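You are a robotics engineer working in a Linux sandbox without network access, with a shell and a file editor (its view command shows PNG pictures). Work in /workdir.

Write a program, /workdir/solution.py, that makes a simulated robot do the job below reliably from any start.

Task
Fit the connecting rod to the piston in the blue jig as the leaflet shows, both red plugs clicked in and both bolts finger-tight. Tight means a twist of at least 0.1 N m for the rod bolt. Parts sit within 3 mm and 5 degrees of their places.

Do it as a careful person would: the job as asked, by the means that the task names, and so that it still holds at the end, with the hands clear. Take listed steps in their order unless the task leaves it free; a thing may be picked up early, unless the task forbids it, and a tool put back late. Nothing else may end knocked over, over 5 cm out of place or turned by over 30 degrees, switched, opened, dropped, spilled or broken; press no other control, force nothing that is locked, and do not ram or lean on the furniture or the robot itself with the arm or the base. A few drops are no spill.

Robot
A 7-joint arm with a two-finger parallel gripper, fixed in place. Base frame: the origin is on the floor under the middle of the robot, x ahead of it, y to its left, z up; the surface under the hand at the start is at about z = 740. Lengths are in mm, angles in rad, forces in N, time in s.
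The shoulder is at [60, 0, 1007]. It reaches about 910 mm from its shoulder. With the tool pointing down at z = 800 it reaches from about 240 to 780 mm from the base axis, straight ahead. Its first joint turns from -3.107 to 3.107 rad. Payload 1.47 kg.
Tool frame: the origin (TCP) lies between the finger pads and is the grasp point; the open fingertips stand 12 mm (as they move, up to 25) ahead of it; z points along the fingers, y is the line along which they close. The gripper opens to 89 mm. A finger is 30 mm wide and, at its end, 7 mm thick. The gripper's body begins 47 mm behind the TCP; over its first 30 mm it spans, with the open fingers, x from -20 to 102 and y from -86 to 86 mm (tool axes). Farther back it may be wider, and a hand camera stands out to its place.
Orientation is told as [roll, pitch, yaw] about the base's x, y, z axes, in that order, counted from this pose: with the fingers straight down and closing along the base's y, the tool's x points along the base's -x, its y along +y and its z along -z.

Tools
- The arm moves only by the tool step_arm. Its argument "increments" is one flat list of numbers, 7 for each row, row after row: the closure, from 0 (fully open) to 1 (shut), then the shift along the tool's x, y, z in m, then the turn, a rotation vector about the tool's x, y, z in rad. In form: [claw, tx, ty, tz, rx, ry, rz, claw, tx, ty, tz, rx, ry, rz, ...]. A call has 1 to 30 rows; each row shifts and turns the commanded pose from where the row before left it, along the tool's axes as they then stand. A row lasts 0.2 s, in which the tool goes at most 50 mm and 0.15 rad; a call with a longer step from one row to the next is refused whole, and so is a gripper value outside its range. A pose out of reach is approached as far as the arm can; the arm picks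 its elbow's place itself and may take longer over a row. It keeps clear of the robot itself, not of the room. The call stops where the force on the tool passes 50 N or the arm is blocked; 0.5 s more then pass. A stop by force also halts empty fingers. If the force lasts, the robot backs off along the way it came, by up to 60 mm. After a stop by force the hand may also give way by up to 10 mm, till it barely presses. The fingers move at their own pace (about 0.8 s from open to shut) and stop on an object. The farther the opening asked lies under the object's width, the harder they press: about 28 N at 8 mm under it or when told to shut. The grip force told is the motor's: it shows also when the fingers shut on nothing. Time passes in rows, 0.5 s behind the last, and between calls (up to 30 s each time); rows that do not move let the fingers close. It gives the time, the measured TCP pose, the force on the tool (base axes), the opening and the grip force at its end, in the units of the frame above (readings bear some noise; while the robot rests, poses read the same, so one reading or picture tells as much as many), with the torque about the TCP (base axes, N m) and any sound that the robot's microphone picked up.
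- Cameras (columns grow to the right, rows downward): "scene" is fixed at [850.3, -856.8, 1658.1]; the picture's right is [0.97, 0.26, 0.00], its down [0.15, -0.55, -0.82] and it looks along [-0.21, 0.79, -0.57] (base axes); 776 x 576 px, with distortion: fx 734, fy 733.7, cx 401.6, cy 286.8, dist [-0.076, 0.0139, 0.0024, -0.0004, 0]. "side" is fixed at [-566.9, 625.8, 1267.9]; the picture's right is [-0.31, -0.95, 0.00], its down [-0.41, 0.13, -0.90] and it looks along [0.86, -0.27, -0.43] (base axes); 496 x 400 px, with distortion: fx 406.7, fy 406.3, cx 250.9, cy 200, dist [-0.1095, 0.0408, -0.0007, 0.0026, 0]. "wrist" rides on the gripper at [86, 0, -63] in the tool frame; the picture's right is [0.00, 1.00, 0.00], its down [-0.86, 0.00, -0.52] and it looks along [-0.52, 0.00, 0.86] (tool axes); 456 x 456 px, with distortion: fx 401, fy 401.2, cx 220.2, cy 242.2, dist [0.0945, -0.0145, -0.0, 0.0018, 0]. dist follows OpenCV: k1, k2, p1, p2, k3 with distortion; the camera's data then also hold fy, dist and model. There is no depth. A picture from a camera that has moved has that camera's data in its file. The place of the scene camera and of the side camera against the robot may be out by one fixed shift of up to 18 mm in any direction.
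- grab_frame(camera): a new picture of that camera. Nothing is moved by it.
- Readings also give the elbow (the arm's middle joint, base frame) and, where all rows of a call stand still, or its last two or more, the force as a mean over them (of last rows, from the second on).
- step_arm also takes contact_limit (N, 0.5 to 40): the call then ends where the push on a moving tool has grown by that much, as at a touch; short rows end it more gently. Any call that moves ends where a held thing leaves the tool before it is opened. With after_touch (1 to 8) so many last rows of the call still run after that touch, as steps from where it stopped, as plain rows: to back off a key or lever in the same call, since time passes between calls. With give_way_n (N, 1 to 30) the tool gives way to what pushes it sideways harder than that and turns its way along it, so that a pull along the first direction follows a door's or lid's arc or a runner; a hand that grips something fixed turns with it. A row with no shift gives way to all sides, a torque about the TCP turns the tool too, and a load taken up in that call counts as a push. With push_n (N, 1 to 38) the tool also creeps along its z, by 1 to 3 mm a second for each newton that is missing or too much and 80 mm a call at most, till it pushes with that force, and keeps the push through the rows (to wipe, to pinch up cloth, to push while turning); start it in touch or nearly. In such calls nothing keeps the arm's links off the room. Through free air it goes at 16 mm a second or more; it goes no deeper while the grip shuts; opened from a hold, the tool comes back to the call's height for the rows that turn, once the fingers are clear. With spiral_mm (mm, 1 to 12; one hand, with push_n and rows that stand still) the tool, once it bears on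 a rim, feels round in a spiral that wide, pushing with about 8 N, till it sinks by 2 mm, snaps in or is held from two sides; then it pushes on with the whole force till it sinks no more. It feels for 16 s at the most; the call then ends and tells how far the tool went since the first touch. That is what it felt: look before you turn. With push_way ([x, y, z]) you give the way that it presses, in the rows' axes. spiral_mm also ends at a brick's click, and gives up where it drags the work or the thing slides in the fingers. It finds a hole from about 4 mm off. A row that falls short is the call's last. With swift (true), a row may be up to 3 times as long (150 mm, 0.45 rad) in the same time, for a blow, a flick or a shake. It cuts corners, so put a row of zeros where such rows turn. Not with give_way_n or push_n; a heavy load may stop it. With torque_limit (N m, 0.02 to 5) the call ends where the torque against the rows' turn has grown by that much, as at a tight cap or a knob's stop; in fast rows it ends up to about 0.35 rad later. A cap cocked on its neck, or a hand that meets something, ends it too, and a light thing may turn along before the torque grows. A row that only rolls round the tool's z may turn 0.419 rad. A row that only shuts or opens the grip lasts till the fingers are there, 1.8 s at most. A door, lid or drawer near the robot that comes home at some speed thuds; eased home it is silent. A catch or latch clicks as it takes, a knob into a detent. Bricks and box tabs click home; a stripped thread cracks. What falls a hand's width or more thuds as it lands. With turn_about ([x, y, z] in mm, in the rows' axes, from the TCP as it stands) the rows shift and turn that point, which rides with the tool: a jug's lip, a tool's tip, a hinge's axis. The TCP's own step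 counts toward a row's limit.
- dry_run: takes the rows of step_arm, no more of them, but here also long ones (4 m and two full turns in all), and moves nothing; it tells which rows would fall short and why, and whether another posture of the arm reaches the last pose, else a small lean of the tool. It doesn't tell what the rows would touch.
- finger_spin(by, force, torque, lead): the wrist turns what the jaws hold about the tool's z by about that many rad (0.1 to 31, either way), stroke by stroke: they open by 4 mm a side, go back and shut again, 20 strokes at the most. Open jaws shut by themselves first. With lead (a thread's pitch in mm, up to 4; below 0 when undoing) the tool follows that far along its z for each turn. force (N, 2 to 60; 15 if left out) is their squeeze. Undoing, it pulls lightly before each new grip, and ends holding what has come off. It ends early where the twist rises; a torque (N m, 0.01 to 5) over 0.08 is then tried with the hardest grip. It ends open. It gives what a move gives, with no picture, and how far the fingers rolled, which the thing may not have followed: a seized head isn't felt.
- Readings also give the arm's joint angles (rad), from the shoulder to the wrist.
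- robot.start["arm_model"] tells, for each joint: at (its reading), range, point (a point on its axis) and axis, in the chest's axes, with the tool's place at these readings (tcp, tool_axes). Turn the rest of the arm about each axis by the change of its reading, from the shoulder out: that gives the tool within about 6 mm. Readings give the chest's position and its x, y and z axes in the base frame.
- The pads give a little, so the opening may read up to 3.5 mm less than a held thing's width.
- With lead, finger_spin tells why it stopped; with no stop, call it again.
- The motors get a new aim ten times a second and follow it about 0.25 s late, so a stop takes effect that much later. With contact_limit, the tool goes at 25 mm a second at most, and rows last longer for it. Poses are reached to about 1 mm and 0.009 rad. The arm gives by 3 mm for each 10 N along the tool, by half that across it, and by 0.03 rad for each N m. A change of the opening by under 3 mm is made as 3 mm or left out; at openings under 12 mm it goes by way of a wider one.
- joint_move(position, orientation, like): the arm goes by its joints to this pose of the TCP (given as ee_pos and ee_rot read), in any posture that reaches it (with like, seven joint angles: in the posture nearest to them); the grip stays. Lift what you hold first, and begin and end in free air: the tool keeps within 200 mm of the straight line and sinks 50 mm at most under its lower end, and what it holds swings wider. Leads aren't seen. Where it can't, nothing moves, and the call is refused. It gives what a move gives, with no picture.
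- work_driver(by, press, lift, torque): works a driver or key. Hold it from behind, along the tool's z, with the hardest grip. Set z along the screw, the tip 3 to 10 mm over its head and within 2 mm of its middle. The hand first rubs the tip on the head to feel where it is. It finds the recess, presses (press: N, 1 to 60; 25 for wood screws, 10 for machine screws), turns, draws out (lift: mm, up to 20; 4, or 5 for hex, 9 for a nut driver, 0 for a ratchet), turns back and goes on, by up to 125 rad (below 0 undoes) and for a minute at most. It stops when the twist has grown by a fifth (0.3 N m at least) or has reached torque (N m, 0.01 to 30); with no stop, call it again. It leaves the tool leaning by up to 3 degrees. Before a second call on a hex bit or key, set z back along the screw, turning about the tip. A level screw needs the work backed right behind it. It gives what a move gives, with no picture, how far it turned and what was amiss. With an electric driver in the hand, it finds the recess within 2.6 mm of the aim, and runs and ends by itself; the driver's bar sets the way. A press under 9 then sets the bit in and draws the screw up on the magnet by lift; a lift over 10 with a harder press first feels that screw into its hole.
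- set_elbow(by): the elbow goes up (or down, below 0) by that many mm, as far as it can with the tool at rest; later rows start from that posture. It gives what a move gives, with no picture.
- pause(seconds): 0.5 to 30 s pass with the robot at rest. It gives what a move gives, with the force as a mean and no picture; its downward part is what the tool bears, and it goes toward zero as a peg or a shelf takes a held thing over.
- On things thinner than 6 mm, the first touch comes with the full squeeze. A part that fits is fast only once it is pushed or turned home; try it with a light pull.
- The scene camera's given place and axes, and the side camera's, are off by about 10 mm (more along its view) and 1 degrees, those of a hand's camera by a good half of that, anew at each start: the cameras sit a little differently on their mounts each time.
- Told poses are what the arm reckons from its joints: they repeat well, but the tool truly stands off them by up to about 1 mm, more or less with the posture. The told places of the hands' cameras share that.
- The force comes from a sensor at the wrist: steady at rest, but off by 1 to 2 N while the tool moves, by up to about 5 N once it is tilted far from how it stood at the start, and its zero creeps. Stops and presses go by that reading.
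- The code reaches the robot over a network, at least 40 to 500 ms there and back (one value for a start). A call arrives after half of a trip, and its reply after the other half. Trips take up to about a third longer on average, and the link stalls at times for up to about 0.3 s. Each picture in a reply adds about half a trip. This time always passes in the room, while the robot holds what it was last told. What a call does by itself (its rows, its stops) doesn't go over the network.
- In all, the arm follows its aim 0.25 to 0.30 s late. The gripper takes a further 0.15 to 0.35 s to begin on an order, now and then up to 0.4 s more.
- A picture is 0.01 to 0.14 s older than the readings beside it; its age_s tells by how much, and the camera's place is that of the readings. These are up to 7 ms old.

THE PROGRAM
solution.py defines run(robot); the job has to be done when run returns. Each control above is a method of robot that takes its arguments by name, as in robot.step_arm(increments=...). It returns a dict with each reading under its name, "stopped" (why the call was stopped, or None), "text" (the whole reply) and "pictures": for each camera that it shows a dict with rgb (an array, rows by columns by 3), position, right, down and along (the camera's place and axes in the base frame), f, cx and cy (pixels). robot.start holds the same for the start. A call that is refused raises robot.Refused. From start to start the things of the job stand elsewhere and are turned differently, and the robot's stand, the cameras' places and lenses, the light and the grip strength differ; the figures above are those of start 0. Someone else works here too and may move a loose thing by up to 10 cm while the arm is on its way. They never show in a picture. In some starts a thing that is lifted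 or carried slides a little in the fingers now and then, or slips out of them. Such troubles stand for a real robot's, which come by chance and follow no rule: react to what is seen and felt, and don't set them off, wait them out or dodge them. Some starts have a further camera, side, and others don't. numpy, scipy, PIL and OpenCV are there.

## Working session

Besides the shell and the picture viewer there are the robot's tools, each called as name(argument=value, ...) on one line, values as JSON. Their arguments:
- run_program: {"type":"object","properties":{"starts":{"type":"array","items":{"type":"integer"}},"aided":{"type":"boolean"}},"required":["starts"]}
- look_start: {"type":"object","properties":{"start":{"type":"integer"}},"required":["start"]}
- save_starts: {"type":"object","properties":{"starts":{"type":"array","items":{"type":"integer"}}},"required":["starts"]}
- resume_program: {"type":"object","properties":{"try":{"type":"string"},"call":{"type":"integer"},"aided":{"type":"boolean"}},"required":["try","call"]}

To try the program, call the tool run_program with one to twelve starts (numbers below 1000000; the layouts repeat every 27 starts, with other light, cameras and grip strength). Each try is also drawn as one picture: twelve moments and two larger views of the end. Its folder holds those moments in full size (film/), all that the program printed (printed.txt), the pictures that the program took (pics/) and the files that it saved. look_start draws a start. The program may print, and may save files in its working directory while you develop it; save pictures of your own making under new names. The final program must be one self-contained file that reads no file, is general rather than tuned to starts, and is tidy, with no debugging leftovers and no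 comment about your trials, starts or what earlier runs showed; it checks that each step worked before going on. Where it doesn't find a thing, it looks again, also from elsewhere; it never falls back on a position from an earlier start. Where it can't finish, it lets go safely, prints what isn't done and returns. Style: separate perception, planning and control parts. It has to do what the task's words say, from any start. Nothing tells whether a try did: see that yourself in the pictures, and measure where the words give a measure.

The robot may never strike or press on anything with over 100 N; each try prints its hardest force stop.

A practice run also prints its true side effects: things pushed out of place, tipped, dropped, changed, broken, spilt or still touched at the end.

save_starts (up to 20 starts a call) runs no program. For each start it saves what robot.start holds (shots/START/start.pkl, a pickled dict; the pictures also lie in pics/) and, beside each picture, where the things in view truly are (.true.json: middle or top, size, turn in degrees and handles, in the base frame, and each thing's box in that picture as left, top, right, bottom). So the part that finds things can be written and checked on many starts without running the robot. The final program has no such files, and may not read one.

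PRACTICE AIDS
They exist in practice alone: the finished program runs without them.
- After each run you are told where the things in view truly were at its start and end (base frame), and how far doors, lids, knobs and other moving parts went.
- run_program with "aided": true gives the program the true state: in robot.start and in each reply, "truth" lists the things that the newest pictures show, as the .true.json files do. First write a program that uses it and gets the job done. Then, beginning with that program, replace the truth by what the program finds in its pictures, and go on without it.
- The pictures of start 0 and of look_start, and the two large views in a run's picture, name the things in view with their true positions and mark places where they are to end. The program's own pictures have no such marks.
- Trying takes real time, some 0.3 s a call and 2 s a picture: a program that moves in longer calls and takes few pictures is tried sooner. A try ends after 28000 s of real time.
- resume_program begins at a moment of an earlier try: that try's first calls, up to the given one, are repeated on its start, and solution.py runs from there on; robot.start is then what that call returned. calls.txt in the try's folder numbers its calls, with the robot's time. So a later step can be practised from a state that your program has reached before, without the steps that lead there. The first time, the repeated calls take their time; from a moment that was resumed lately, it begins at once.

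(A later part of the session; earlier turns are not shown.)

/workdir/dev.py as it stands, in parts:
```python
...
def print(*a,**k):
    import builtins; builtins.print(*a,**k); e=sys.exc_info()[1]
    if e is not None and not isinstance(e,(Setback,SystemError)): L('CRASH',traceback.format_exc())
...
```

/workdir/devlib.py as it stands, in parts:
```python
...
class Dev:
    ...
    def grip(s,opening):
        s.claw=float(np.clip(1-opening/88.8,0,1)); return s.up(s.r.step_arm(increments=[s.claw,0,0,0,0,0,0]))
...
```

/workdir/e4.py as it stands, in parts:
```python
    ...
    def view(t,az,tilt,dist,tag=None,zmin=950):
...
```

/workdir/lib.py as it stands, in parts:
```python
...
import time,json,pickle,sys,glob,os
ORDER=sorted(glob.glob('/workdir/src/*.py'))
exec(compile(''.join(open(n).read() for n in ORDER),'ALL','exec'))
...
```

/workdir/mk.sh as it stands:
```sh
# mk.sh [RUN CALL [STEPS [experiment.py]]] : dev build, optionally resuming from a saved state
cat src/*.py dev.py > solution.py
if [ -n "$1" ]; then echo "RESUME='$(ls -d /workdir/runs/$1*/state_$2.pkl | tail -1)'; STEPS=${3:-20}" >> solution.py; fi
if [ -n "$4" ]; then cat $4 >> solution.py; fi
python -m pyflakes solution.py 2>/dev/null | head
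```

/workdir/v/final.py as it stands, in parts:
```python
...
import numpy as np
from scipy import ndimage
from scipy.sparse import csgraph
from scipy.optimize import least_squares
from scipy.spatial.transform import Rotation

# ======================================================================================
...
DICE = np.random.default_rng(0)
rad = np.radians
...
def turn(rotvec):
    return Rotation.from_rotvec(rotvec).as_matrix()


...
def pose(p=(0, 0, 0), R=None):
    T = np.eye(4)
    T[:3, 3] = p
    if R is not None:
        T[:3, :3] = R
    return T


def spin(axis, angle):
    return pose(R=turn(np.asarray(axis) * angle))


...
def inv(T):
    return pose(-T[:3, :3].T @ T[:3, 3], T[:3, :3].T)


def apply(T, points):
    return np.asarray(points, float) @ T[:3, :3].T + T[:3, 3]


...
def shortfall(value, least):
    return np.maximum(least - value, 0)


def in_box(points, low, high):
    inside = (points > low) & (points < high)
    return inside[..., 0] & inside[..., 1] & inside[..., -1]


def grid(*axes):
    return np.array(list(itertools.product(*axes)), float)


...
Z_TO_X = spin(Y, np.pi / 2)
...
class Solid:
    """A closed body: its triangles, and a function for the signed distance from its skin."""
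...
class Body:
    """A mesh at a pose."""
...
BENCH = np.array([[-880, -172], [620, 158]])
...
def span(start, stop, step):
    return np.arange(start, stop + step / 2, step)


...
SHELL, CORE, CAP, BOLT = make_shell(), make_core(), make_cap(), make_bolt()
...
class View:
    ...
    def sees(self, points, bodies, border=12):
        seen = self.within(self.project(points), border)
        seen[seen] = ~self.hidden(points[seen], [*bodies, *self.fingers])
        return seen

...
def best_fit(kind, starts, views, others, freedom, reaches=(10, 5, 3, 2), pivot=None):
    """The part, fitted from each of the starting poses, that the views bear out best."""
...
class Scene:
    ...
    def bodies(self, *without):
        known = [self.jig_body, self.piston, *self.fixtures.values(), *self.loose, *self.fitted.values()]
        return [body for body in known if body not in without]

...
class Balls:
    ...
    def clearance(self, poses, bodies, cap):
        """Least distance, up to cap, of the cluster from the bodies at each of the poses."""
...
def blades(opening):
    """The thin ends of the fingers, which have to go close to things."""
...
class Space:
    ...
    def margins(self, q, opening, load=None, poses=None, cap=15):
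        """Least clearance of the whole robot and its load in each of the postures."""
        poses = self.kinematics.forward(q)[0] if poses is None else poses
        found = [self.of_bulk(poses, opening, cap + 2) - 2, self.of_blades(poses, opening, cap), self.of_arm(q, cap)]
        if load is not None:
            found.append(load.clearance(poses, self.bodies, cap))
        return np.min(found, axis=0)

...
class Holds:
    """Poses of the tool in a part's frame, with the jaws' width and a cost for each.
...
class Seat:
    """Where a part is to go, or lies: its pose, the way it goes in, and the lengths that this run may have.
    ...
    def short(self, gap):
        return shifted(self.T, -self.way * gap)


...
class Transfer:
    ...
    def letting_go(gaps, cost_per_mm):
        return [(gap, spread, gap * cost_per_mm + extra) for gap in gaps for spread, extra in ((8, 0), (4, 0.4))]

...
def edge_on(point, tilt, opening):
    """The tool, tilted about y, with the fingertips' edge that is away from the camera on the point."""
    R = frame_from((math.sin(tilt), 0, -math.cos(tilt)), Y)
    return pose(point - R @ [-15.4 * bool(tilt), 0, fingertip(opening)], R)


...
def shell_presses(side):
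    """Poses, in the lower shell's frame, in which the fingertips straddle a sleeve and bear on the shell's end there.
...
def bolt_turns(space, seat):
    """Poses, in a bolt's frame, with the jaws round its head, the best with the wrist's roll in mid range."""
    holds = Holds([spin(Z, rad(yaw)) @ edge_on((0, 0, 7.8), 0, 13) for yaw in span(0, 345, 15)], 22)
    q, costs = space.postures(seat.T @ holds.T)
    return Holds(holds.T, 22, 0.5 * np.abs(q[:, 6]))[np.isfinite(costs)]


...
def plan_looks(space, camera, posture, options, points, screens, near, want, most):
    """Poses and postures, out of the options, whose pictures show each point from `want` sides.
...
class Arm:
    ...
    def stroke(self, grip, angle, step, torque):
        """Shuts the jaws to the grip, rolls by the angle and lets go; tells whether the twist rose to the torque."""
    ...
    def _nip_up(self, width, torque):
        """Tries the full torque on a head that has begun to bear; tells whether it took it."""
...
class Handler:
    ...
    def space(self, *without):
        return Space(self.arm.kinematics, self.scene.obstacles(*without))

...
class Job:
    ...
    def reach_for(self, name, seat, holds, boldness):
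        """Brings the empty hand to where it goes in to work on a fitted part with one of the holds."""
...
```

```bash
cd /workdir && cat src/p4b_rough.py src/p6_look.py
```

```text
NOSE = 20 * Z
ROD_END = Mesh([lathe([(0, -12), (18.2, -12), (18.2, 12), (0, 12)], 32)], spacing=4)


def random_tools(point, nose, scatter, count=24000):
    """Tool poses that point downward in any way, with the nose, a point in the tool's frame, about the point."""
    ways = DICE.normal(size=(count, 3))
    ways[:, 2] = -np.abs(ways[:, 2]) - 0.25 * np.hypot(ways[:, 0], ways[:, 1])
    z, y = unit(ways), unit(np.cross(ways, DICE.normal(size=(count, 3))))
    poses = np.tile(np.eye(4), (count, 1, 1))
    poses[:, :3, :3] = np.stack([np.cross(y, z), y, z], 2)
    offsets = DICE.uniform(-1, 1, (count, 3)) * scatter * np.where(DICE.random((count, 1)) < 0.5, [1, 0, 1], 1)
    poses[:, :3, 3] = point + np.einsum("nij,nj->ni", poses[:, :3, :3], offsets - nose)
    return poses


def climb(space, poses, nose, judge, rounds=60):
    """Tool poses without a fault, found by bettering the given ones at random; judge gives faults and costs."""
    kinematics = space.kinematics

    def rate(poses, q, reached):
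        faults, costs = judge(poses)
        beyond = shortfall(q, kinematics.low + kinematics.ABOVE_LOW + 0.05) + shortfall(
            -q, kinematics.BELOW_HIGH + 0.05 - kinematics.high)
        room = space.of_arm(q, 15)
        faults = faults + 0.3 * shortfall(room, 4) + 30 * beyond.sum(1) + 50 * ~reached
        return faults, 3 * (faults > 0) + faults + 0.3 * (costs + kinematics.strain(q) + 0.03 * (15 - room))

    poses = poses[kinematics.in_reach(poses)]
    if len(poses) < 100:
        return poses[:0]
    poses = poses[np.argsort(np.concatenate([judge(some)[0] for some in np.array_split(poses, 10)]))[:1500]]
    q, reached = kinematics.solve(poses)
    faults, scores = rate(poses, q, reached)
    for keep, size in zip(np.geomspace(400, 50, rounds).astype(int), np.geomspace(1, 0.15, rounds)):
        best, brood = np.argsort(scores)[:keep], 1200 // keep
        poses, q, faults, scores = poses[best], q[best], faults[best], scores[best]
        parents = np.repeat(np.arange(len(best)), brood)
        steps = DICE.normal(size=(len(parents), 6)) * size * DICE.uniform(0.2, 1.3, (len(parents), 1))
        tried = poses[parents]
        tried[:, :3, 3] += tried[:, :3, :3] @ nose + steps[:, :3] * [4, 4, 1.5]
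        tried[:, :3, :3] = turn(0.13 * steps[:, 3:]) @ tried[:, :3, :3]
        tried[:, :3, 3] -= tried[:, :3, :3] @ nose
        tried_q, reached = kinematics.refine(tried, q[parents], 8)
        tried_faults, tried_scores = rate(tried, tried_q, reached)
        child = np.argmin(tried_scores.reshape(-1, brood), axis=1) + np.arange(len(best)) * brood
        better = tried_scores[child] < scores
        for old, new in ((poses, tried), (q, tried_q), (faults, tried_faults), (scores, tried_scores)):
            old[better] = new[child[better]]
    order = np.argsort(scores)
    return poses[order[faults[order] == 0]]


def crowding(space, poses, openings, with_bulk=True):
    """Faults and costs of the hand's nearness to things, each pose with its own opening."""
    faults, costs = np.zeros(len(poses)), np.zeros(len(poses))
    for opening in np.unique(openings):
        index = np.flatnonzero(openings == opening)
        room = space.of_blades(poses[index], float(opening), 2.5)
        faults[index] += shortfall(room, 0.7)
        costs[index] += 0.4 * (2.5 - room)
        for balls in bulk(float(opening)) if with_bulk else ():
            room = balls.clearance(poses[index], space.bodies, 8)
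            faults[index] += 0.5 * shortfall(room, 2.6)
            costs[index] += 0.03 * (8 - room) ** 2
    return faults, costs


def pinch(space, part, poses):
    """How jaws at the poses would close on the part: faults, costs, the width held and the opening needed."""
    points = apply(part.T, thinned(part.mesh.points, part.mesh.radius / 14)).astype(np.float32)
    axes, origins = poses[:, :3, :3].astype(np.float32), poses[:, None, :3, 3].astype(np.float32)
    x, y, z = np.moveaxis((points - origins) @ axes, 2, 0)
    tips = np.array([fingertip(min(2 * half + 4, 88)) for half in np.abs(y).max(1)], np.float32)[:, None]
    inside = np.minimum(np.minimum(15 - np.abs(x), tips - z), z - tips + 40)
    faults, ends, middles, spreads = np.zeros(len(poses)), [], [], 0
    for side in (y, -y):
        firm = side - np.maximum(2.5 - inside, 0)
        outmost = firm.max(1, keepdims=True)
        ends.append(np.max(side - 10 * np.maximum(-1.5 - inside, 0), axis=1))
        faults += shortfall(outmost[:, 0], ends[-1] - 0.3) + shortfall(inside.max(1), 3.5)
        weights = np.exp((firm - outmost) / 0.5)
        weights /= weights.sum(1, keepdims=True)
        middles.append(np.stack([np.sum(weights * x, 1), np.sum(weights * z, 1)], 1))
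        spreads += np.sqrt(np.sum(weights * ((x - middles[-1][:, :1]) ** 2 + (z - middles[-1][:, 1:]) ** 2), 1))
    width, opening = np.clip(ends[0] + ends[1], 1, 88), 2 * np.maximum(*ends) + 4
    skew = np.maximum(np.linalg.norm(middles[0] - middles[1], axis=1) - 0.7 * spreads, 0) / width
    middle = np.einsum("ni,nij->nj", part.middle - poses[:, :3, 3], poses[:, :3, :3])
    lever = np.linalg.norm(middle[:, ::2] - (middles[0] + middles[1]) / 2, axis=1)
    centred = np.tile(shifted(part.T, 2 * Z), (len(poses), 1, 1))
    centred[:, :3, 3] += poses[:, :3, 1] * (ends[1] - ends[0])[:, None] / 2
    faults += shortfall(load_of(part.kind, np.eye(4)).clearance(centred, space.bodies, 1), -1)
    faults += shortfall(5, centred[:, 2, 3] - part.T[2, 3]) + 10 * shortfall(0.7, skew)
    faults += 0.3 * shortfall(86, opening) + 0.3 * shortfall(width, 5)
    costs = 2.5 * skew + 8 * shortfall(0.3, skew) + 0.03 * lever + 0.04 * np.abs(ends[0] - ends[1]) + 0.15 * shortfall(spreads, 6)
    return faults, costs, 4 * np.floor(width / 4), np.clip(4 * np.ceil(opening / 4), 12, 88)


def rough_holds(space, part):
    """Holds that take the part from where it lies in any way at all."""
    beside = Space(space.kinematics, [*space.bodies, part])

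    def judge(poses):
        faults, costs, widths, openings = pinch(space, part, poses)
        (f1, c1), (f2, c2) = crowding(beside, poses, openings), crowding(space, poses, widths, False)
        return faults + f1 + f2, costs + c1 + c2 + 1.2 * (1 + poses[:, 2, 2])

    poses = climb(space, random_tools(part.middle, NOSE, [15, 38, 5]), NOSE, judge)
    if not len(poses):
        return ()
    _, costs, _, openings = pinch(space, part, poses)
    return Holds(inv(part.T) @ poses, openings - 4, costs, np.arange(len(poses)))


def aslant(tool):
    """Whether jaws that shut at this pose are apt to squeeze a part out along the bench."""
    return abs(tool[2, 1]) > math.sin(rad(20)) or -tool[2, 2] < math.cos(rad(58))


def roomier_shifts(space, part):
    """Level shifts, the best first, along which the part can slide to where it is easier to take."""
    kind, holds, kinematics = part.kind, holds_of(part.kind), space.kinematics
    tools = (upright(part) @ kind.alike @ holds.T[:, None]).reshape(-1, 4, 4)
    tools = DICE.permutation(tools[(tools[:, 2, 2] < -0.4) & (tools[:, 2, 3] > part.middle[2])])[:4000]
    nearer = shifted(tools, 120 * level(heading(kinematics.shoulder - part.middle)))
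    tools = tools[np.isfinite(space.postures(tools)[1]) | np.isfinite(space.postures(nearer)[1])]
    hand, skin, opening = bulk(24.0), load_of(kind, np.eye(4)), float(np.median(holds.width)) + 5

    def ease(by):
        there = shifted(tools, by)
        rooms = [3 * space.of_blades(there, opening, 5), *(balls.clearance(there, space.bodies, 15) for balls in hand)]
        return np.mean(np.sort(np.min([*rooms, 0.5 * kinematics.slack(there)], axis=0))[-5:])

    found, now = [], ease(0 * Z) if len(tools) else np.inf
    for bearing, length in grid(span(0, 345, 15), (15, 30, 55, 90, 125)):
        by = length * level(rad(bearing))
        path = shifted(np.tile(part.T, (16, 1, 1)), np.linspace(by / 16, 1.1 * by, 16) + 2 * Z)
        if skin.clearance(path, space.bodies, 1).min() > -0.5 and len(tools):
            found.append((ease(by) - now, by))
    return [by for gain, by in sorted(found, key=lambda pair: -pair[0]) if gain > 1.5]


def within_grasp(space, part, by=0.0):
    """Whether one of the grips that are known for the part could get at it, were it shifted so far."""
    return np.isfinite(Station(space, Seat(part.kind, shifted(upright(part), by)), holds_of(part.kind)).least).any()


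def is_stuck(space, part):
    """Whether neither a known grip nor a good choice of upright rough holds could take the part where it lies."""
    if not part.lying or within_grasp(space, part):
        return False
    holds, enough = rough_holds(space, part), 10 if part.kind.lathed else 40
    return len(holds) < enough or sum(not aslant(tool) for tool in part.T @ holds.T) < enough


class Fingertips:
    """Pushes with the fingers; half of a push is of use too."""

    load, nose, shortest, firm, sway = None, NOSE, 0.0, 2.3, 3

    def __init__(self, opening):
        self.opening, self.bodies = opening, fingers(np.eye(4), opening)

    def starts(self, part, way):
        return random_tools(part.middle - 10 * way, self.nose, [15, 3 + 0.6 * self.opening, 8], 10000)

    def crowding(self, space, poses):
        return crowding(space, poses, np.full(len(poses), self.opening))


class Rake(Fingertips):
    """Pushes with the small end of the rod, or the farther foot of the cap, which reach where the fingers cannot."""

    shortest, firm, sway = 0.8, 3.0, 7

    def __init__(self, kind, hold, opening):
        if kind is ROD:
            self.bodies = [Body(ROD_END, inv(hold) @ pose((0, 0, PIN_HEIGHT - SPLIT_HEIGHT)) @ Z_TO_X)]
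            self.nose = self.bodies[0].middle
        else:
            self.bodies = [Body(kind.mesh, inv(hold))]
            self.nose = max(apply(inv(hold), grid([0], (-BOLT_SPAN, BOLT_SPAN), [18])), key=lambda foot: foot[2])
        self.opening, self.load, self.up = opening, load_of(kind, hold), inv(hold)[:3, 2]

    def starts(self, part, way):
        poses = random_tools(part.middle - 26 * way + 14 * Z, self.nose, [6, 6, 6], 20000)
        return poses[poses[:, 2, :3] @ self.up > 0.6]

    def crowding(self, space, poses):
        faults, costs = super().crowding(space, poses)
        room = self.load.clearance(shifted(poses, 4 * Z), space.bodies, 7)
        slant = np.arccos(np.clip(poses[:, 2, :3] @ self.up, -1, 1))
        faults += shortfall(room, 4) + shortfall(self.load.clearance(poses, space.bodies, 3), 2.5)
        height = (poses[:, :3, :3] @ self.nose + poses[:, :3, 3])[:, 2] - BENCH_HEIGHT
        return faults + 10 * shortfall(rad(45), slant), costs + 0.5 * (7 - room) + 2 * slant ** 2 + height


def raking_seat(jig):
    """A place in the air for the cap, which calls for a firm hold with a foot far ahead and away from the camera."""
    holds = holds_of(CAP)
    aside, _, ahead = np.transpose([Rake(CAP, T, 24).nose for T in holds.T])
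    merits = np.where(holds.cost < 0.3, 0.3 * ahead + 0.15 * np.abs(aside) - 2.5 * (aside > 0), -np.inf)
    return Seat(CAP, jig @ pose((0, -120, 260)), bias=merits.max() - merits)


def plan_shove(space, part, shifts, pushers):
    """A straight move of one of the pushers that moves the part by one of the shifts, or None.

    It is given as the pusher, the tool's pose and posture at the start, and the shift.
    """
    skin, tried = apply(part.T, thinned(part.mesh.points, part.mesh.radius / 8)), []

    def bite(pusher, poses):
        local = (skin - poses[:, None, :3, 3]) @ poses[:, :3, :3]
        return -np.min([body.mesh.distance(apply(inv(body.T), local), 12).min(1) for body in pusher.bodies], axis=0)

    def judge(poses, pusher, by):
        way, sway = unit(by), pusher.sway * np.cross(unit(by), Z)
        needed = max(17 * way, pusher.shortest * by, key=np.linalg.norm)
        faults, costs = np.mean([pusher.crowding(space, shifted(poses, share * needed)) for share in (0, 0.5, 1)], 0)
        onward = sum(pusher.crowding(space, shifted(poses, share * by))[0] for share in (0.7, 1.05))
        bites = np.min([bite(pusher, shifted(poses, (6 + pusher.sway) * way + side * sway)) for side in (1, -1)], 0)
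        faults = 2 * faults + shortfall(-bite(pusher, poses), pusher.sway - 1) + shortfall(bites, pusher.firm)
        return faults, costs - bites + np.sqrt(onward)

    def unlike_the_others(by):
        return all(np.linalg.norm(by - other) > 0.4 * np.linalg.norm(other) for other in tried)

    for by in itertools.islice(filter(unlike_the_others, shifts), 3):
        tried.append(by)
        for pusher in pushers:
            way, length = unit(by), np.linalg.norm(by) + pusher.sway
            poses = climb(space, pusher.starts(part, way), pusher.nose, lambda poses: judge(poses, pusher, by), 40)[:10]
            starts = [(T, q) for T, q, cost in zip(poses, *space.postures(poses)) if np.isfinite(cost)]
            for run, (T, q) in itertools.product(np.arange(length, max(14, pusher.shortest * length), -3), starts):
                if space.line(q, T, shifted(T, run * way), pusher.opening, pusher.load) is not None:
                    return pusher, T, q, run * way
    return None


def viewpoints(space, camera, targets, distances, slants):
    """Tool poses in free air from which the wrist camera looks at a target, their postures and costs."""
    in_hand, opening, poses = inv(camera.tool) @ camera.T, round(camera.opening, 0), []
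    for distance, bearing, slant, roll in grid(distances, span(0, 315, 45), slants, (0, 90, 180, 270)):
        along = math.sin(rad(slant)) * level(rad(bearing)) - math.cos(rad(slant)) * Z
        if slant or not roll:
            T = pose(-distance * along, frame_from(along, level(rad(bearing + roll)))) @ inv(in_hand)
            poses += [shifted(T, target) for target in targets]
    poses = np.array(poses)
    poses = poses[(poses[:, 2, 2] < -0.3) & space.kinematics.in_reach(poses)]
    poses = poses[(space.of_bulk(poses, 88.0, 16) > 15) & (space.of_blades(poses, 88.0, 16) > 15)]
    q, costs = space.postures(poses)
    good = np.flatnonzero(np.isfinite(costs))
    good = good[space.margins(q[good], opening, None, poses[good]) > Router.AIR]
    return poses[good], q[good], costs[good]


def plan_looks(space, camera, posture, options, points, screens, near, want, most):
    """Poses and postures, out of the options, whose pictures show each point from `want` sides.

    Screens are the bodies that may hide a point; a picture counts fully up to the range `near`.
    """
    poses, q, costs = options
    if not len(poses):
        return []
    views = [camera.moved(T) for T in poses]
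    ways = np.array([view.position for view in views])[:, None] - points
    worth = np.array([view.sees(points, screens) for view in views]) * np.minimum(near / np.linalg.norm(ways, axis=2), 1)
    ways, lack, chosen = unit(ways), np.full(len(points), float(want)), []
    costs = costs + 0.25 * np.abs(q - posture) @ Router.EFFORT
    while len(chosen) < most:
        gains = np.minimum(worth, lack) @ lack
        best = int(np.argmax(gains / (6 + costs)))
        if gains[best] < 0.2:
            break
        chosen.append(best)
        lack = np.maximum(lack - worth[best], 0)
        apart = np.linalg.norm(ways - ways[best], axis=2)
        worth = worth * np.where(worth[best] > 0, np.minimum(apart / 0.6, 1), 1)
    tour = []
    while chosen:
        nearest = min(chosen, key=lambda i: np.abs(q[i] - posture) @ Router.EFFORT)
        chosen.remove(nearest)
        posture = q[nearest]
        tour.append((poses[nearest], posture))
    return tour
```

```bash
cd /workdir && awk 'length>120{print FILENAME":"FNR":"$0}' src/*.py; cat > chk.py <<'E'
import ast,sys,re,builtins,symtable
s=open(sys.argv[1]).read(); t=ast.parse(s)
words=re.findall(r'[A-Za-z_]\w*',s); from collections import Counter; C=Counter(words)
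defs=set()
for n in ast.walk(t):
    if isinstance(n,(ast.FunctionDef,ast.ClassDef)): defs.add(n.name)
    elif isinstance(n,ast.Name) and isinstance(n.ctx,ast.Store): defs.add(n.id)
    elif isinstance(n,ast.Attribute) and isinstance(n.ctx,ast.Store): defs.add(n.attr)
    elif isinstance(n,ast.alias): defs.add(n.asname or n.name)
    elif isinstance(n,ast.arg): defs.add(n.arg)
print('used once:',[d for d in defs if C[d]==1])
top=symtable.symtable(s,'f','exec'); G={x.get_name() for x in top.get_symbols() if x.is_assigned() or x.is_imported() or x.is_namespace()}
def walk(tb):
    for x in tb.get_symbols():
        if x.is_global() and x.get_name() not in G and not hasattr(builtins,x.get_name()): print('undefined',x.get_name(),'in',tb.get_name())
    for c in tb.get_children(): walk(c)
walk(top)
for f in ast.walk(t):
    if isinstance(f,ast.FunctionDef):
        st={n.id for n in ast.walk(f) if isinstance(n,ast.Name) and isinstance(n.ctx,ast.Store)}|{a.arg for a in f.args.args}
        ld={n.id for n in ast.walk(f) if isinstance(n,ast.Name) and isinstance(n.ctx,ast.Load)}
        u=st-ld-{'_','self'}
        if u: print('unused in',f.name,u)
print('dups',[k for k,v in Counter(n.name for n in t.body if isinstance(n,(ast.FunctionDef,ast.ClassDef))).items() if v>1])
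L=s.split('\n')
for i,l in enumerate(L):
    if re.match(r'(def|class|@)',l) and not L[i-1].startswith('@') and (L[i-1] or L[i-2] or not L[i-3]) and not L[i-2].startswith('#'): print('spacing',i+1,l[:40])
E
python chk.py v/final.py
```

```text
src/c_models.py:53:    bored = Solid(waist.triangles, lambda p: np.maximum(waist.distance(p), 13.8 - np.hypot(p[:, 1], p[:, 2] - PIN_HEIGHT)))
src/c_models.py:190:             Grip(52.8, Y, -Z, (0, 0, 1), grid(span(-11, 11, 2), [0], (1, 4)), 10, span(-180, 165, 15), span(-15, 15, 5),
src/c_models.py:209:             Grip(12.2, Z, -X, (0, 0, 27.8), grid(span(-11, 11, 2), (-12, 0, 12), [27.8]), 22, [0], [0], (4, 7, 10), 1.0)]
src/d3_jig.py:73:        seen = [apply(inv(view.told) @ T, corners) - apply(inv(view.told @ mount) @ jig, corners) for view, T in sightings]
src/d4_fixtures.py:139:    guesses = [jig @ pose((x, y, 0), turn(Z * rad(yaw))) for x, y, yaw in grid((-600, -540, -480), (-15, 45), span(-16, 16, 2))]
src/d6_scene.py:33:    anyhow = best_fit(seat.kind, [seat.short(rise) for rise in (0, 3, 6, 10)], views, others, spread([2, 2, 3, 0.1, 0.1, 0.1]))
src/d6_scene.py:103:        """The loose parts that could fill the seat: the surest first, and of these the one that is turned most like it."""
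src/p3_route.py:56:                (poses, tried[ends]), (postures, reached[ends]), (room, margins[ends]), (parents, origins[lengths > 0])))
src/p4_grasp.py:46:        loose = np.all([blades(grip.width + 1.8).clearance(poses @ pose(grip.margin * by), [Body(kind.mesh, np.eye(4))], 1) > 0.1
src/p4_grasp.py:117:                (blade, gap, opening, 0.6, 2.5, 0.25), (body, gap, opening, 2.4, 10, 0.07), (blade, gap, width, 0.6, 2.5, 0.2),
src/p4b_rough.py:95:    costs = 2.5 * skew + 8 * shortfall(0.3, skew) + 0.03 * lever + 0.04 * np.abs(ends[0] - ends[1]) + 0.15 * shortfall(spreads, 6)
src/p4c_transfer.py:53:        station.cost += self.boldness * DICE.random((self.holds.family.max() + 1, len(station.alike)))[self.holds.family]
src/p5_seats.py:17:        **{f"{side} sleeve": Seat(SLEEVE, at(0, y, SPLIT_HEIGHT + 0.8), -Z, [24], letting_go([0, 1.5, 3], 0.2), level_tool)
src/p5_seats.py:19:        "lower shell": Seat(SHELL, at(0, 0, SPLIT_HEIGHT, UPSIDE_DOWN), -Z, [42], letting_go([3, 5, 7, 9, 11], 0.2) + letting_go([14], 0.4)),
src/p5_seats.py:21:        "upper shell": Seat(SHELL, at(0, 0, SPLIT_HEIGHT), -Z, [40], letting_go([6.5, 8.5, 10.5, 12.5], 0.12) + letting_go([14, 15.5, 17.5], 0.25)),
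src/p5_seats.py:36:    return Holds([inv(Z_TO_X) @ spin(X, rad(lean)) @ edge_on((-32, 0, -3), rad(35), 6) for lean in span(-75, 75, 15)], 6)
src/p6_look.py:28:    worth = np.array([view.sees(points, screens) for view in views]) * np.minimum(near / np.linalg.norm(ways, axis=2), 1)
src/q1_arm.py:115:            tight = self.stroke(width - 2, 2 * self.SWEEP, self.FASTEST_ROLL, 0.6 * torque) and self._nip_up(width, torque)
src/q2_lookout.py:60:        close = self.tour([*scene.obstacles(), Body(LOW_THINGS, jig)], apply(jig, corners), scene.bodies(scene.jig_body),
src/q2_lookout.py:83:            points = points[in_box(points, [*BENCH[0], 0], [*BENCH[1], 20]) & (np.linalg.norm(points - middle, axis=1) < 125)]
src/q4_job.py:168:            visit = self.reach_for(name, Seat(SHELL, seat.T, -Z, [25], [(2, 0, 0)]), shell_presses(np.sign(roll)), boldness)
src/q4_job.py:188:        visit = self.reach_for(name, Seat(BOLT, seat.T, -Z, [35], [(0, 0, 0)]), bolt_turns(self.handler.space(), seat), boldness)
used once: ['ndimage', '__len__', '__getitem__']
unused in plan_looks {'space'}
dups []
spacing 824 def blue_of(view):
spacing 2152 def assembly(jig):
```

```bash
cd /workdir && sed -n 50,58p src/p3_route.py; sed -n 70,76p src/d3_jig.py; sed -n 136,142p src/d4_fixtures.py; sed -n 50,55p src/c_models.py; tail -5 src/d2_fit.py | cat -A | cut -c1-80; grep -n "plan_looks" src/*.py *.py | grep -v "^solution" | cut -c1-120
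```

```text
            margins = self.space.margins(reached, self.opening, self.load, tried)
            valid &= self.kinematics.within_limits(reached) & (np.abs(reached - before).max(1) < 0.5)
            valid &= margins > np.repeat(np.clip(room[origins] - 0.7, floor, 3), len(shares))
            lengths = np.cumprod(valid.reshape(count, -1), axis=1).sum(1)
            ends = (np.arange(count) * len(shares) + lengths - 1)[lengths > 0]
            poses, postures, room, parents = (np.concatenate(pair) for pair in (
                (poses, tried[ends]), (postures, reached[ends]), (room, margins[ends]), (parents, origins[lengths > 0])))
        found = []
        for end in [i for i in np.argsort(-poses[:, 2, 3]) if room[i] > self.AIR][:2]:

    def errors(steps):
        mount, jig = solution(steps)
        seen = [apply(inv(view.told) @ T, corners) - apply(inv(view.told @ mount) @ jig, corners) for view, T in sightings]
        return np.concatenate([steps / CALIBRATION_SPREAD, *(error.ravel() / 3 for error in seen)])

    return solution(least_squares(errors, np.zeros(12), x_scale=CALIBRATION_SPREAD).x)
        body = near and find_fixture(mesh, guesses, near, [*others, *found.values()], 0.25)
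        if body:
            found[name] = body
    guesses = [jig @ pose((x, y, 0), turn(Z * rad(yaw))) for x, y, yaw in grid((-600, -540, -480), (-15, 45), span(-16, 16, 2))]
    near = nearest_views(views, apply(jig, (-350, -40, 100)), others, 6)
    body = near and find_fixture(LEAFLET, guesses, near, [*others, *found.values()], 0.2)
    if body:
    solids = [lathe([(0, 11.5), (42.6, 11.5), (42.6, 42), (0, 42)], 32), tube(39.3, 42.6, 80, 88.2, 32)]
    holes = [hole_mark((0, 0, PISTON_FLAT), 13.8, pose((0, 0, PIN_HEIGHT)) @ spin(Y, turned))
             for turned in (np.pi / 2, -np.pi / 2)]
    bored = Solid(waist.triangles, lambda p: np.maximum(waist.distance(p), 13.8 - np.hypot(p[:, 1], p[:, 2] - PIN_HEIGHT)))
    return Mesh(solids + [bored], holes)

    if not starts:$
        return free$
    lying = best_fit(part.kind, starts, views, others, ON_TOP, (5, 3, 2))$
    lying.lying = True$
    return lying if lying.share > 0.86 * free.share - 0.04 * (part.kind is SLEEV
src/p6_look.py:18:def plan_looks(space, camera, posture, options, points, screens, near, want, most):
src/q2_lookout.py:17:        for T, q in plan_looks(space, camera, self.arm.q, options, points, screens, np.mean(distanc
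e17.py:8:            for T,q in plan_looks(sp,cam,arm.q,viewpoints(sp,cam,targets,distances,(0,20,40)),points,screens,ne
t12.py:6:    t=time.time(); o=viewpoints(sp,cam,[J[:3,3]+Z*70],(300,380),(0,20,40)); tour=plan_looks(sp,cam,q,o,apply(J,
t12.py:8:    t=time.time(); o=viewpoints(sp,cam,apply(J,grid(span(-400,500,150),[0],[0])),(400,),(0,20,40)); tour=plan_l
```

```bash
cd /workdir && export OMP_NUM_THREADS=1 OPENBLAS_NUM_THREADS=1 && python - <<'E'
import glob
def R(f,a,b):
    f=glob.glob('/workdir/src/'+f+'_*.py')[0]; s=open(f).read(); assert s.count(a)==1,(f,a,s.count(a)); open(f,'w').write(s.replace(a,b))
R('a','from scipy import ndimage\nfrom scipy.sparse import csgraph\nfrom scipy.optimize import least_squares\n','from scipy.optimize import least_squares\nfrom scipy.sparse import csgraph\n')
R('c','Solid(waist.triangles, lambda p:','Solid(waist.triangles,\n                  lambda p:')
R('c','10, span(-180, 165, 15), span(-15, 15, 5),\n                  (-0.5','10, span(-180, 165, 15),\n                  span(-15, 15, 5), (-0.5')
R('c','22, [0], [0], (4, 7, 10), 1.0)]','22, [0], [0],\n                  (4, 7, 10), 1.0)]')
R('d3',' @ jig, corners) for view, T in sightings]',' @ jig, corners)\n                for view, T in sightings]')
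R('d4','turn(Z * rad(yaw))) for x, y, yaw in grid((-600','turn(Z * rad(yaw)))\n               for x, y, yaw in grid((-600')
R('d6','    anyhow = best_fit(seat.kind, [seat.short(rise) for rise in (0, 3, 6, 10)], views,','    raised = [seat.short(rise) for rise in (0, 3, 6, 10)]\n    anyhow = best_fit(seat.kind, raised, views,')
R('d6','the surest first, and of these the one that is turned most like it.','the surest first, and of these the one turned most like it.')
R('p3','''            poses, postures, room, parents = (np.concatenate(pair) for pair in (
                (poses, tried[ends]), (postures, reached[ends]), (room, margins[ends]), (parents, origins[lengths > 0])))
''','''            grown = (tried[ends], reached[ends], margins[ends], origins[lengths > 0])
            poses, postures, room, parents = map(np.concatenate, zip((poses, postures, room, parents), grown))
''')
R('p4','''        loose = np.all([blades(grip.width + 1.8).clearance(poses @ pose(grip.margin * by), [Body(kind.mesh, np.eye(4))], 1) > 0.1
''','''        jaws, part = blades(grip.width + 1.8), Body(kind.mesh, np.eye(4))
        loose = np.all([jaws.clearance(poses @ pose(grip.margin * by), [part], 1) > 0.1
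''')
R('p4','''                (blade, gap, opening, 0.6, 2.5, 0.25), (body, gap, opening, 2.4, 10, 0.07), (blade, gap, width, 0.6, 2.5, 0.2),
                (body, max(runs[-1], gap), width, 2.4, 8, 0.05), (body, runs[0], width, -np.inf, 5, 0.2)):''','''                (blade, gap, opening, 0.6, 2.5, 0.25), (body, gap, opening, 2.4, 10, 0.07),
                (blade, gap, width, 0.6, 2.5, 0.2), (body, max(runs[-1], gap), width, 2.4, 8, 0.05),
                (body, runs[0], width, -np.inf, 5, 0.2)):''')
R('p4b',''' + 0.04 * np.abs(ends[0] - ends[1]) + 0.15 * shortfall(spreads, 6)''',''' + 0.04 * np.abs(ends[0] - ends[1])
    costs += 0.15 * shortfall(spreads, 6)''')
R('p4c','''        station.cost += self.boldness * DICE.random((self.holds.family.max() + 1, len(station.alike)))[self.holds.family]''','''        whims = DICE.random((self.holds.family.max() + 1, len(station.alike)))
        station.cost += self.boldness * whims[self.holds.family]''')
R('p5','''-Z, [24], letting_go([0, 1.5, 3], 0.2), level_tool)
           for side, y in holes},''','''-Z, [24], letting_go([0, 1.5, 3], 0.2),
                                  level_tool) for side, y in holes},''')
R('p5','''-Z, [42], letting_go([3, 5, 7, 9, 11], 0.2) + letting_go([14], 0.4)),''','''-Z, [42],
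                            letting_go([3, 5, 7, 9, 11], 0.2) + letting_go([14], 0.4)),''')
R('p5','''-Z, [40], letting_go([6.5, 8.5''','''-Z, [40],
                            letting_go([6.5, 8.5''')
R('p5','''    return Holds([inv(Z_TO_X) @ spin(X, rad(lean)) @ edge_on((-32, 0, -3), rad(35), 6) for lean in span(-75, 75, 15)], 6)''','''    push = edge_on((-32, 0, -3), rad(35), 6)
    return Holds([inv(Z_TO_X) @ spin(X, rad(lean)) @ push for lean in span(-75, 75, 15)], 6)''')
R('p6','''    worth = np.array([view.sees(points, screens) for view in views]) * np.minimum(near / np.linalg.norm(ways, axis=2), 1)''','''    seen = np.array([view.sees(points, screens) for view in views])
    worth = seen * np.minimum(near / np.linalg.norm(ways, axis=2), 1)''')
R('p6','def plan_looks(space, camera,','def plan_looks(camera,')
R('q2','plan_looks(space, camera,','plan_looks(camera,')
R('q1','''            tight = self.stroke(width - 2, 2 * self.SWEEP, self.FASTEST_ROLL, 0.6 * torque) and self._nip_up(width, torque)''','''            bears = self.stroke(width - 2, 2 * self.SWEEP, self.FASTEST_ROLL, 0.6 * torque)
            tight = bears and self._nip_up(width, torque)''')
R('q2','''apply(jig, corners), scene.bodies(scene.jig_body),
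                          apply(jig, grid([0], [0], (60, 165))), (150, 200), 4, 5, (20, 40, 60))''','''apply(jig, corners),
                          scene.bodies(scene.jig_body), apply(jig, grid([0], [0], (60, 165))), (150, 200), 4, 5,
                          (20, 40, 60))''')
R('q2','''            points = points[in_box(points, [*BENCH[0], 0], [*BENCH[1], 20]) & (np.linalg.norm(points - middle, axis=1) < 125)]''','''            points = points[in_box(points[:, :2], *BENCH) & (np.linalg.norm(points - middle, axis=1) < 125)]''')
R('q4','''            visit = self.reach_for(name, Seat(SHELL, seat.T, -Z, [25], [(2, 0, 0)]), shell_presses(np.sign(roll)), boldness)''','''            presses = shell_presses(np.sign(roll))
            visit = self.reach_for(name, Seat(SHELL, seat.T, -Z, [25], [(2, 0, 0)]), presses, boldness)''')
R('q4','''        visit = self.reach_for(name, Seat(BOLT, seat.T, -Z, [35], [(0, 0, 0)]), bolt_turns(self.handler.space(), seat), boldness)''','''        turns = bolt_turns(self.handler.space(), seat)
        visit = self.reach_for(name, Seat(BOLT, seat.T, -Z, [35], [(0, 0, 0)]), turns, boldness)''')
fs=sorted(glob.glob('/workdir/src/*.py'))
for f in fs:
    s=open(f).read().strip('\n'); open(f,'w').write(s+('\n' if f==fs[-1] else '\n\n\n'))
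E
cat src/*.py > v/final.py; python chk.py v/final.py; awk 'length>120{print FILENAME":"FNR":"$0}' src/*.py; grep -n "def in_box" -A3 src/*.py; cat src/d5_parts.py src/d2_fit.py
```

```text
used once: ['__len__', '__getitem__']
dups []
src/a_geom.py:108:def in_box(points, low, high):
src/a_geom.py-109-    inside = (points > low) & (points < high)
src/a_geom.py-110-    return inside[..., 0] & inside[..., 1] & inside[..., -1]
src/a_geom.py-111-
def stir_of(chart, clues):
    """Where on the chart the views agree that something unknown lies, from 0 to 1."""
    disc, stirs = cv2.getStructuringElement(cv2.MORPH_ELLIPSE, (15, 15)), []
    for clue in clues:
        colourful = np.maximum(likeness(clue.tints, "red", 0.3), likeness(clue.tints, "yellow", 0.3))
        stir = np.maximum(clue.edges.max(0), colourful)
        stirs.append(cv2.GaussianBlur(cv2.morphologyEx(stir, cv2.MORPH_CLOSE, disc), (0, 0), 2))
    views, masks = [clue.view for clue in clues], [clue.open for clue in clues]
    found = []
    for height in (6, 15, 26):
        layers = chart.layers(views, stirs, masks, height)
        found.append(middle_values(layers, 0.25) * (np.isfinite(layers).sum(0) > 1))
    return cv2.GaussianBlur(np.max(found, axis=0), (0, 0), 1)


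def colour_error(part, clues):
    """How far the middle tint of the pixels that the part would cover is from its own."""
    tints = np.concatenate([clue.tints[clue.view.silhouette([part]) & clue.open] for clue in clues])
    return np.linalg.norm(np.median(tints, axis=0) - TINTS[part.kind.colour]) if len(tints) else 0.0


def shows_colour(clues, spot, colour):
    around = (spot + grid(span(-14, 14, 2), span(-14, 14, 2), [12]))[None]
    shares = [np.mean(likeness(sample(clue.tints, clue.view.project(around)), colour, 0.3) > 0.6) for clue in clues]
    return np.median(shares) > 0.04


def convincing(kind):
    """The share of its edges that has to show, for a part to be believed.

    Its colour may speak for it, and of a sleeve often little but the bore stands out from the bench.
    """
    return 0.33 if kind.colour == "grey" and kind is not SLEEVE else 0.27


def credible(part, others, jig, lacking):
    """Whether a part that has just been found is likely to be real: the odder it lies, the better it has to show."""
    skin = apply(part.T, part.kind.skin)
    sunk = min(body.mesh.distance(apply(inv(body.T), skin), 5).min() for body in others)
    odd = not part.lying and part.kind.colour not in ("red", "yellow")
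    known = any(body.mesh is part.mesh and np.linalg.norm(body.middle - part.middle) < 5 for body in others)
    return (-2.5 < sunk < 3 and not known and in_box(apply(inv(jig), part.middle)[:2], *BENCH)
            and part.share > convincing(part.kind) + 0.07 * odd + 0.15 * (lacking[part.kind] <= 0))


def recognise(spot, clues, others, floors, jig, lacking):
    """The part that best explains the clues near the spot, lying on or between the floors; or None."""
    views, guesses = [clue.view for clue in clues], []
    for kind in STOCK:
        if (kind is not ROD or lacking[ROD] > 0) and shows_colour(clues, spot, kind.colour):
            reach, step = (56, 4) if kind is ROD else (min(kind.mesh.radius, 36), 2)
            shifts = grid(span(-reach, reach, step), span(-reach, reach, step), floors)
            shifts = shifts[np.hypot(*shifts[:, :2].T) <= reach]
            found = [best_shift(Part(kind, shifted(T, spot)), clues[:4], others, shifts) for T in kind.lies]
            guesses += [(support, Part(kind, T)) for support, T in sorted(found, key=lambda guess: -guess[0])[:3]]
    parts = [measured(part, views, others, jig[2, 3], (6, 4, 2, 2))
             for _, part in sorted(guesses, key=lambda guess: -guess[0])[:9]]
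    parts = [part for part in parts if credible(part, others, jig, lacking) and colour_error(part, clues) < 0.3]
    return max(parts, key=lambda part: (part.share - 0.24) * part.length, default=None)


def find_parts(chart, views, white, solid, flat, lacking):
    """The parts that the views show besides the known bodies, and the spots that stay unexplained.

    Faint traces are followed only while parts are lacking.
    """
    clues = {view: Clues(view, white, solid, flat) for view in views}
    stir, found, doubts = stir_of(chart, list(clues.values())), [], []
    lacking = collections.Counter(lacking)
    while stir.max() > (0.3 if +lacking else 0.55) and len(doubts) < (14 if +lacking else 3):
        spot, others = chart.points[np.unravel_index(np.argmax(stir), stir.shape)], [*solid, *flat, *found]
        stir[np.linalg.norm(chart.points - spot, axis=2) < 16] = 0
        near = [clues[view] for view in nearest_views(views, spot + 12 * Z, others, 6)]
        raised = any(body.mesh.distance(apply(inv(body.T), spot + 6 * Z), 40) < 40
                     for body in flat if body.mesh is not BENCH_TOP)
        floors = (0, 4, 8, 11.5) if raised else (0,)
        part = recognise(spot, near, others, floors, chart.jig, lacking) if len(near) > 1 else None
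        if part is None:
            doubts.append(spot)
            continue
        found.append(part)
        lacking[part.kind] -= 1
        for height in (5, 15, 26):
            stir[part.mesh.distance(apply(inv(part.T), chart.points + height * Z), 20) < 18] = 0
        for clue in clues.values():
            clue.explain(part)
    return found, doubts


def outlines_of(body, views, others):
    return [Outline(view, body, [*others, *view.fingers]) for view in views]


def drift(T, origin, pivot):
    """The shift of pivot, a point of the body, and the turn that lead from origin to T."""
    return np.concatenate([apply(T, pivot) - apply(origin, pivot), rotvec(T[:3, :3] @ origin[:3, :3].T)])


def stepped(T, step, pivot):
    R = turn(step[3:]) @ T[:3, :3]
    return pose(apply(T, pivot) + step[:3] - R @ pivot, R)


def spread(sigmas, axes=np.eye(3)):
    """The covariance of a pose that may be shifted along and turned about the axes by about that much."""
    both = np.kron(np.eye(2), axes)
    return both @ np.diag(np.square(sigmas)) @ both.T


def fitted(body, views, others, freedom, reaches, pivot=None):
    """The pose in which the body's edges lie best on those of the views.

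    freedom is the covariance of the given pose, taken at the pivot, a point in the body's frame.
    """
    T, stiffness = body.T, np.linalg.inv(freedom)
    pivot = body.mesh.middle if pivot is None else pivot
    for reach in reaches:
        outlines = outlines_of(Body(body.mesh, T), views, others)
        rows = [(o.jacobian(apply(T, pivot)), *o.search(reach), o.weights) for o in outlines]
        step, _ = settle(*map(np.concatenate, zip(*rows)), stiffness, stiffness @ drift(T, body.T, pivot), reach)
        T = stepped(T, step, pivot)
    return T


def evidence(body, views, others, tolerance=1.2):
    """The share of the body's edges that the views bear out, and the length of those that they should show."""
    borne, length = 0.0, 0.0
    for outline in outlines_of(body, views, others):
        offsets, strengths = outline.search(tolerance + 0.5)
        if len(offsets):
            borne += outline.weights @ (strengths * np.exp(-0.5 * (offsets / tolerance) ** 2)).max(1)
            length += outline.weights.sum()
    return borne / max(length, 1.0), length


CALIBRATION_SPREAD = np.array([30, 30, 3, 0.002, 0.002, 0.2, 6, 6, 12, 0.012, 0.012, 0.012])


def calibrated(mount, jig, views, reaches):
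    """The correction to the wrist camera's place and the jig's pose that best explain the views."""
    stiffness, expected = np.diag(1 / CALIBRATION_SPREAD ** 2), jig
    for reach in reaches:
        rows = []
        for view in views:
            view.T = view.told @ mount
            outline = Outline(view, Body(JIG, jig), [Body(PISTON, jig), *view.fingers])
            of_camera = outline.jacobian(view.position) @ np.kron(np.eye(2), view.T[:3, :3])
            rows.append((np.column_stack([outline.jacobian(jig[:3, 3]), -of_camera]),
                         *outline.search(reach), outline.weights))
        so_far = np.concatenate([drift(jig, expected, np.zeros(3)), drift(mount, np.eye(4), np.zeros(3))])
        step, _ = settle(*map(np.concatenate, zip(*rows)), stiffness, stiffness @ so_far, reach)
        jig, mount = stepped(jig, step[:6], np.zeros(3)), mount @ twist(step[6:])
    for view in views:
        view.T = view.told @ mount
    return mount, jig


def upright(part):
    """The part's pose, turned about its own axis, if it has one, till its x points up or ahead."""
    if not part.kind.lathed:
        return part.T
    axis = part.T[:3, 2]
    return pose(part.T[:3, 3], frame_from(axis, np.cross(axis, Z) if abs(axis[2]) < 0.9 else Y))


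def best_fit(kind, starts, views, others, freedom, reaches=(10, 5, 3, 2), pivot=None):
    """The part, fitted from each of the starting poses, that the views bear out best."""
    parts = []
    for start, roll in itertools.product(starts, kind.rolls):
        own = freedom
        if kind.lathed:
            along = np.outer(*[np.concatenate([np.zeros(3), start[:3, 2]])] * 2)
            own = (np.eye(6) - along) @ freedom @ (np.eye(6) - along) + along * (0.1 if len(kind.rolls) > 1 else 1e-8)
        part = Part(kind, fitted(Part(kind, start @ roll), views, others, own, reaches, pivot))
        part.share, part.length = evidence(part, views, others)
        if kind.lathed:
            part.T = pose(part.T[:3, 3], frame_from(part.T[:3, 2], start[:3, 1]))
        parts.append(part)
    return max(parts, key=lambda part: part.share)


LOOSE = spread([5, 5, 3, 0.12, 0.12, 0.12])
ON_TOP = spread([5, 5, 0.05, 3e-4, 3e-4, 0.1])


def laid_down(part, bench, slant, slack):
    """The part's pose when set exactly on the bench or on a board, or None if it does not nearly lie so."""
    kind, T = part.kind, upright(part)
    up = min(((rest @ S)[2, :3] for rest in kind.rests for S in kind.alike), key=lambda up: angle_between(up, T[2, :3]))
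    rested = stepped(part.T, np.concatenate([np.zeros(3), np.cross(T[:3, :3] @ up, Z)]), kind.mesh.middle)
    above = min(apply(rested, kind.mesh.corners)[:, 2].min() - bench - np.array([0, BOARD_TOP]), key=abs)
    return shifted(rested, -Z * above) if angle_between(up, T[2, :3]) < slant and abs(above) < slack else None


def measured(part, views, others, bench, reaches=(8, 5, 3, 2)):
    """The part as the views show it: lying on a top, unless they clearly speak against that."""
    free = best_fit(part.kind, [part.T], views, others, LOOSE, reaches)
    starts = [T for T in (laid_down(start, bench, rad(20), 4.5) for start in (free, part)) if T is not None]
    if not starts:
        return free
    lying = best_fit(part.kind, starts, views, others, ON_TOP, (5, 3, 2))
    lying.lying = True
    return lying if lying.share > 0.86 * free.share - 0.04 * (part.kind is SLEEVE) else free
```

```bash
cd /workdir && rm -rf old/src_069 && cp -r src old/src_069 && sed -i 's/^python -m pyflakes.*//' mk.sh && sh mk.sh && tail -2 solution.py | cut -c1-100 && cat sum.py
```

```text
wrap(None,'is_stuck',lambda r,_,s,p: G['dt']>6 and L('SHOVE? stuck',r,pdesc(p),'%.0fs'%G['dt']))
wrap(Handler,'holds_firmly',lambda r,_,h: r or L('!!! not firm',gap(h.load.hold,h.load.origin.hold),
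# sum.py RUNPREFIX : anomalies of each try
import sys,glob,re
for d in sorted(sum((glob.glob(f'/workdir/runs/{a}*') for a in sys.argv[1:]),[]),key=lambda d:(d.split('/')[-1][:3],int(re.findall(r'start(\d+)',d)[0]))):
    try: ls=open(d+'/log.txt').read().splitlines()
    except OSError: continue
    st=int(re.findall(r'start(\d+)',d)[0]); print('#',d.split('/')[-1],'L%d'%(st%27)); step=''
    for l in ls:
        s=l.strip()
        if s.startswith('=='): step=' '.join(s.split('[')[0].split()[1:-1])
        elif s.startswith(('!!!','ROUGH','SHOVE','FINAL','end','Trace','search')) or ('***' in s and 'snap' not in s) or 'Error' in s: print('  ',step+':' if s[:3] not in('FIN','end') else '',re.sub(r'\s+',' ',s)[:170])
```

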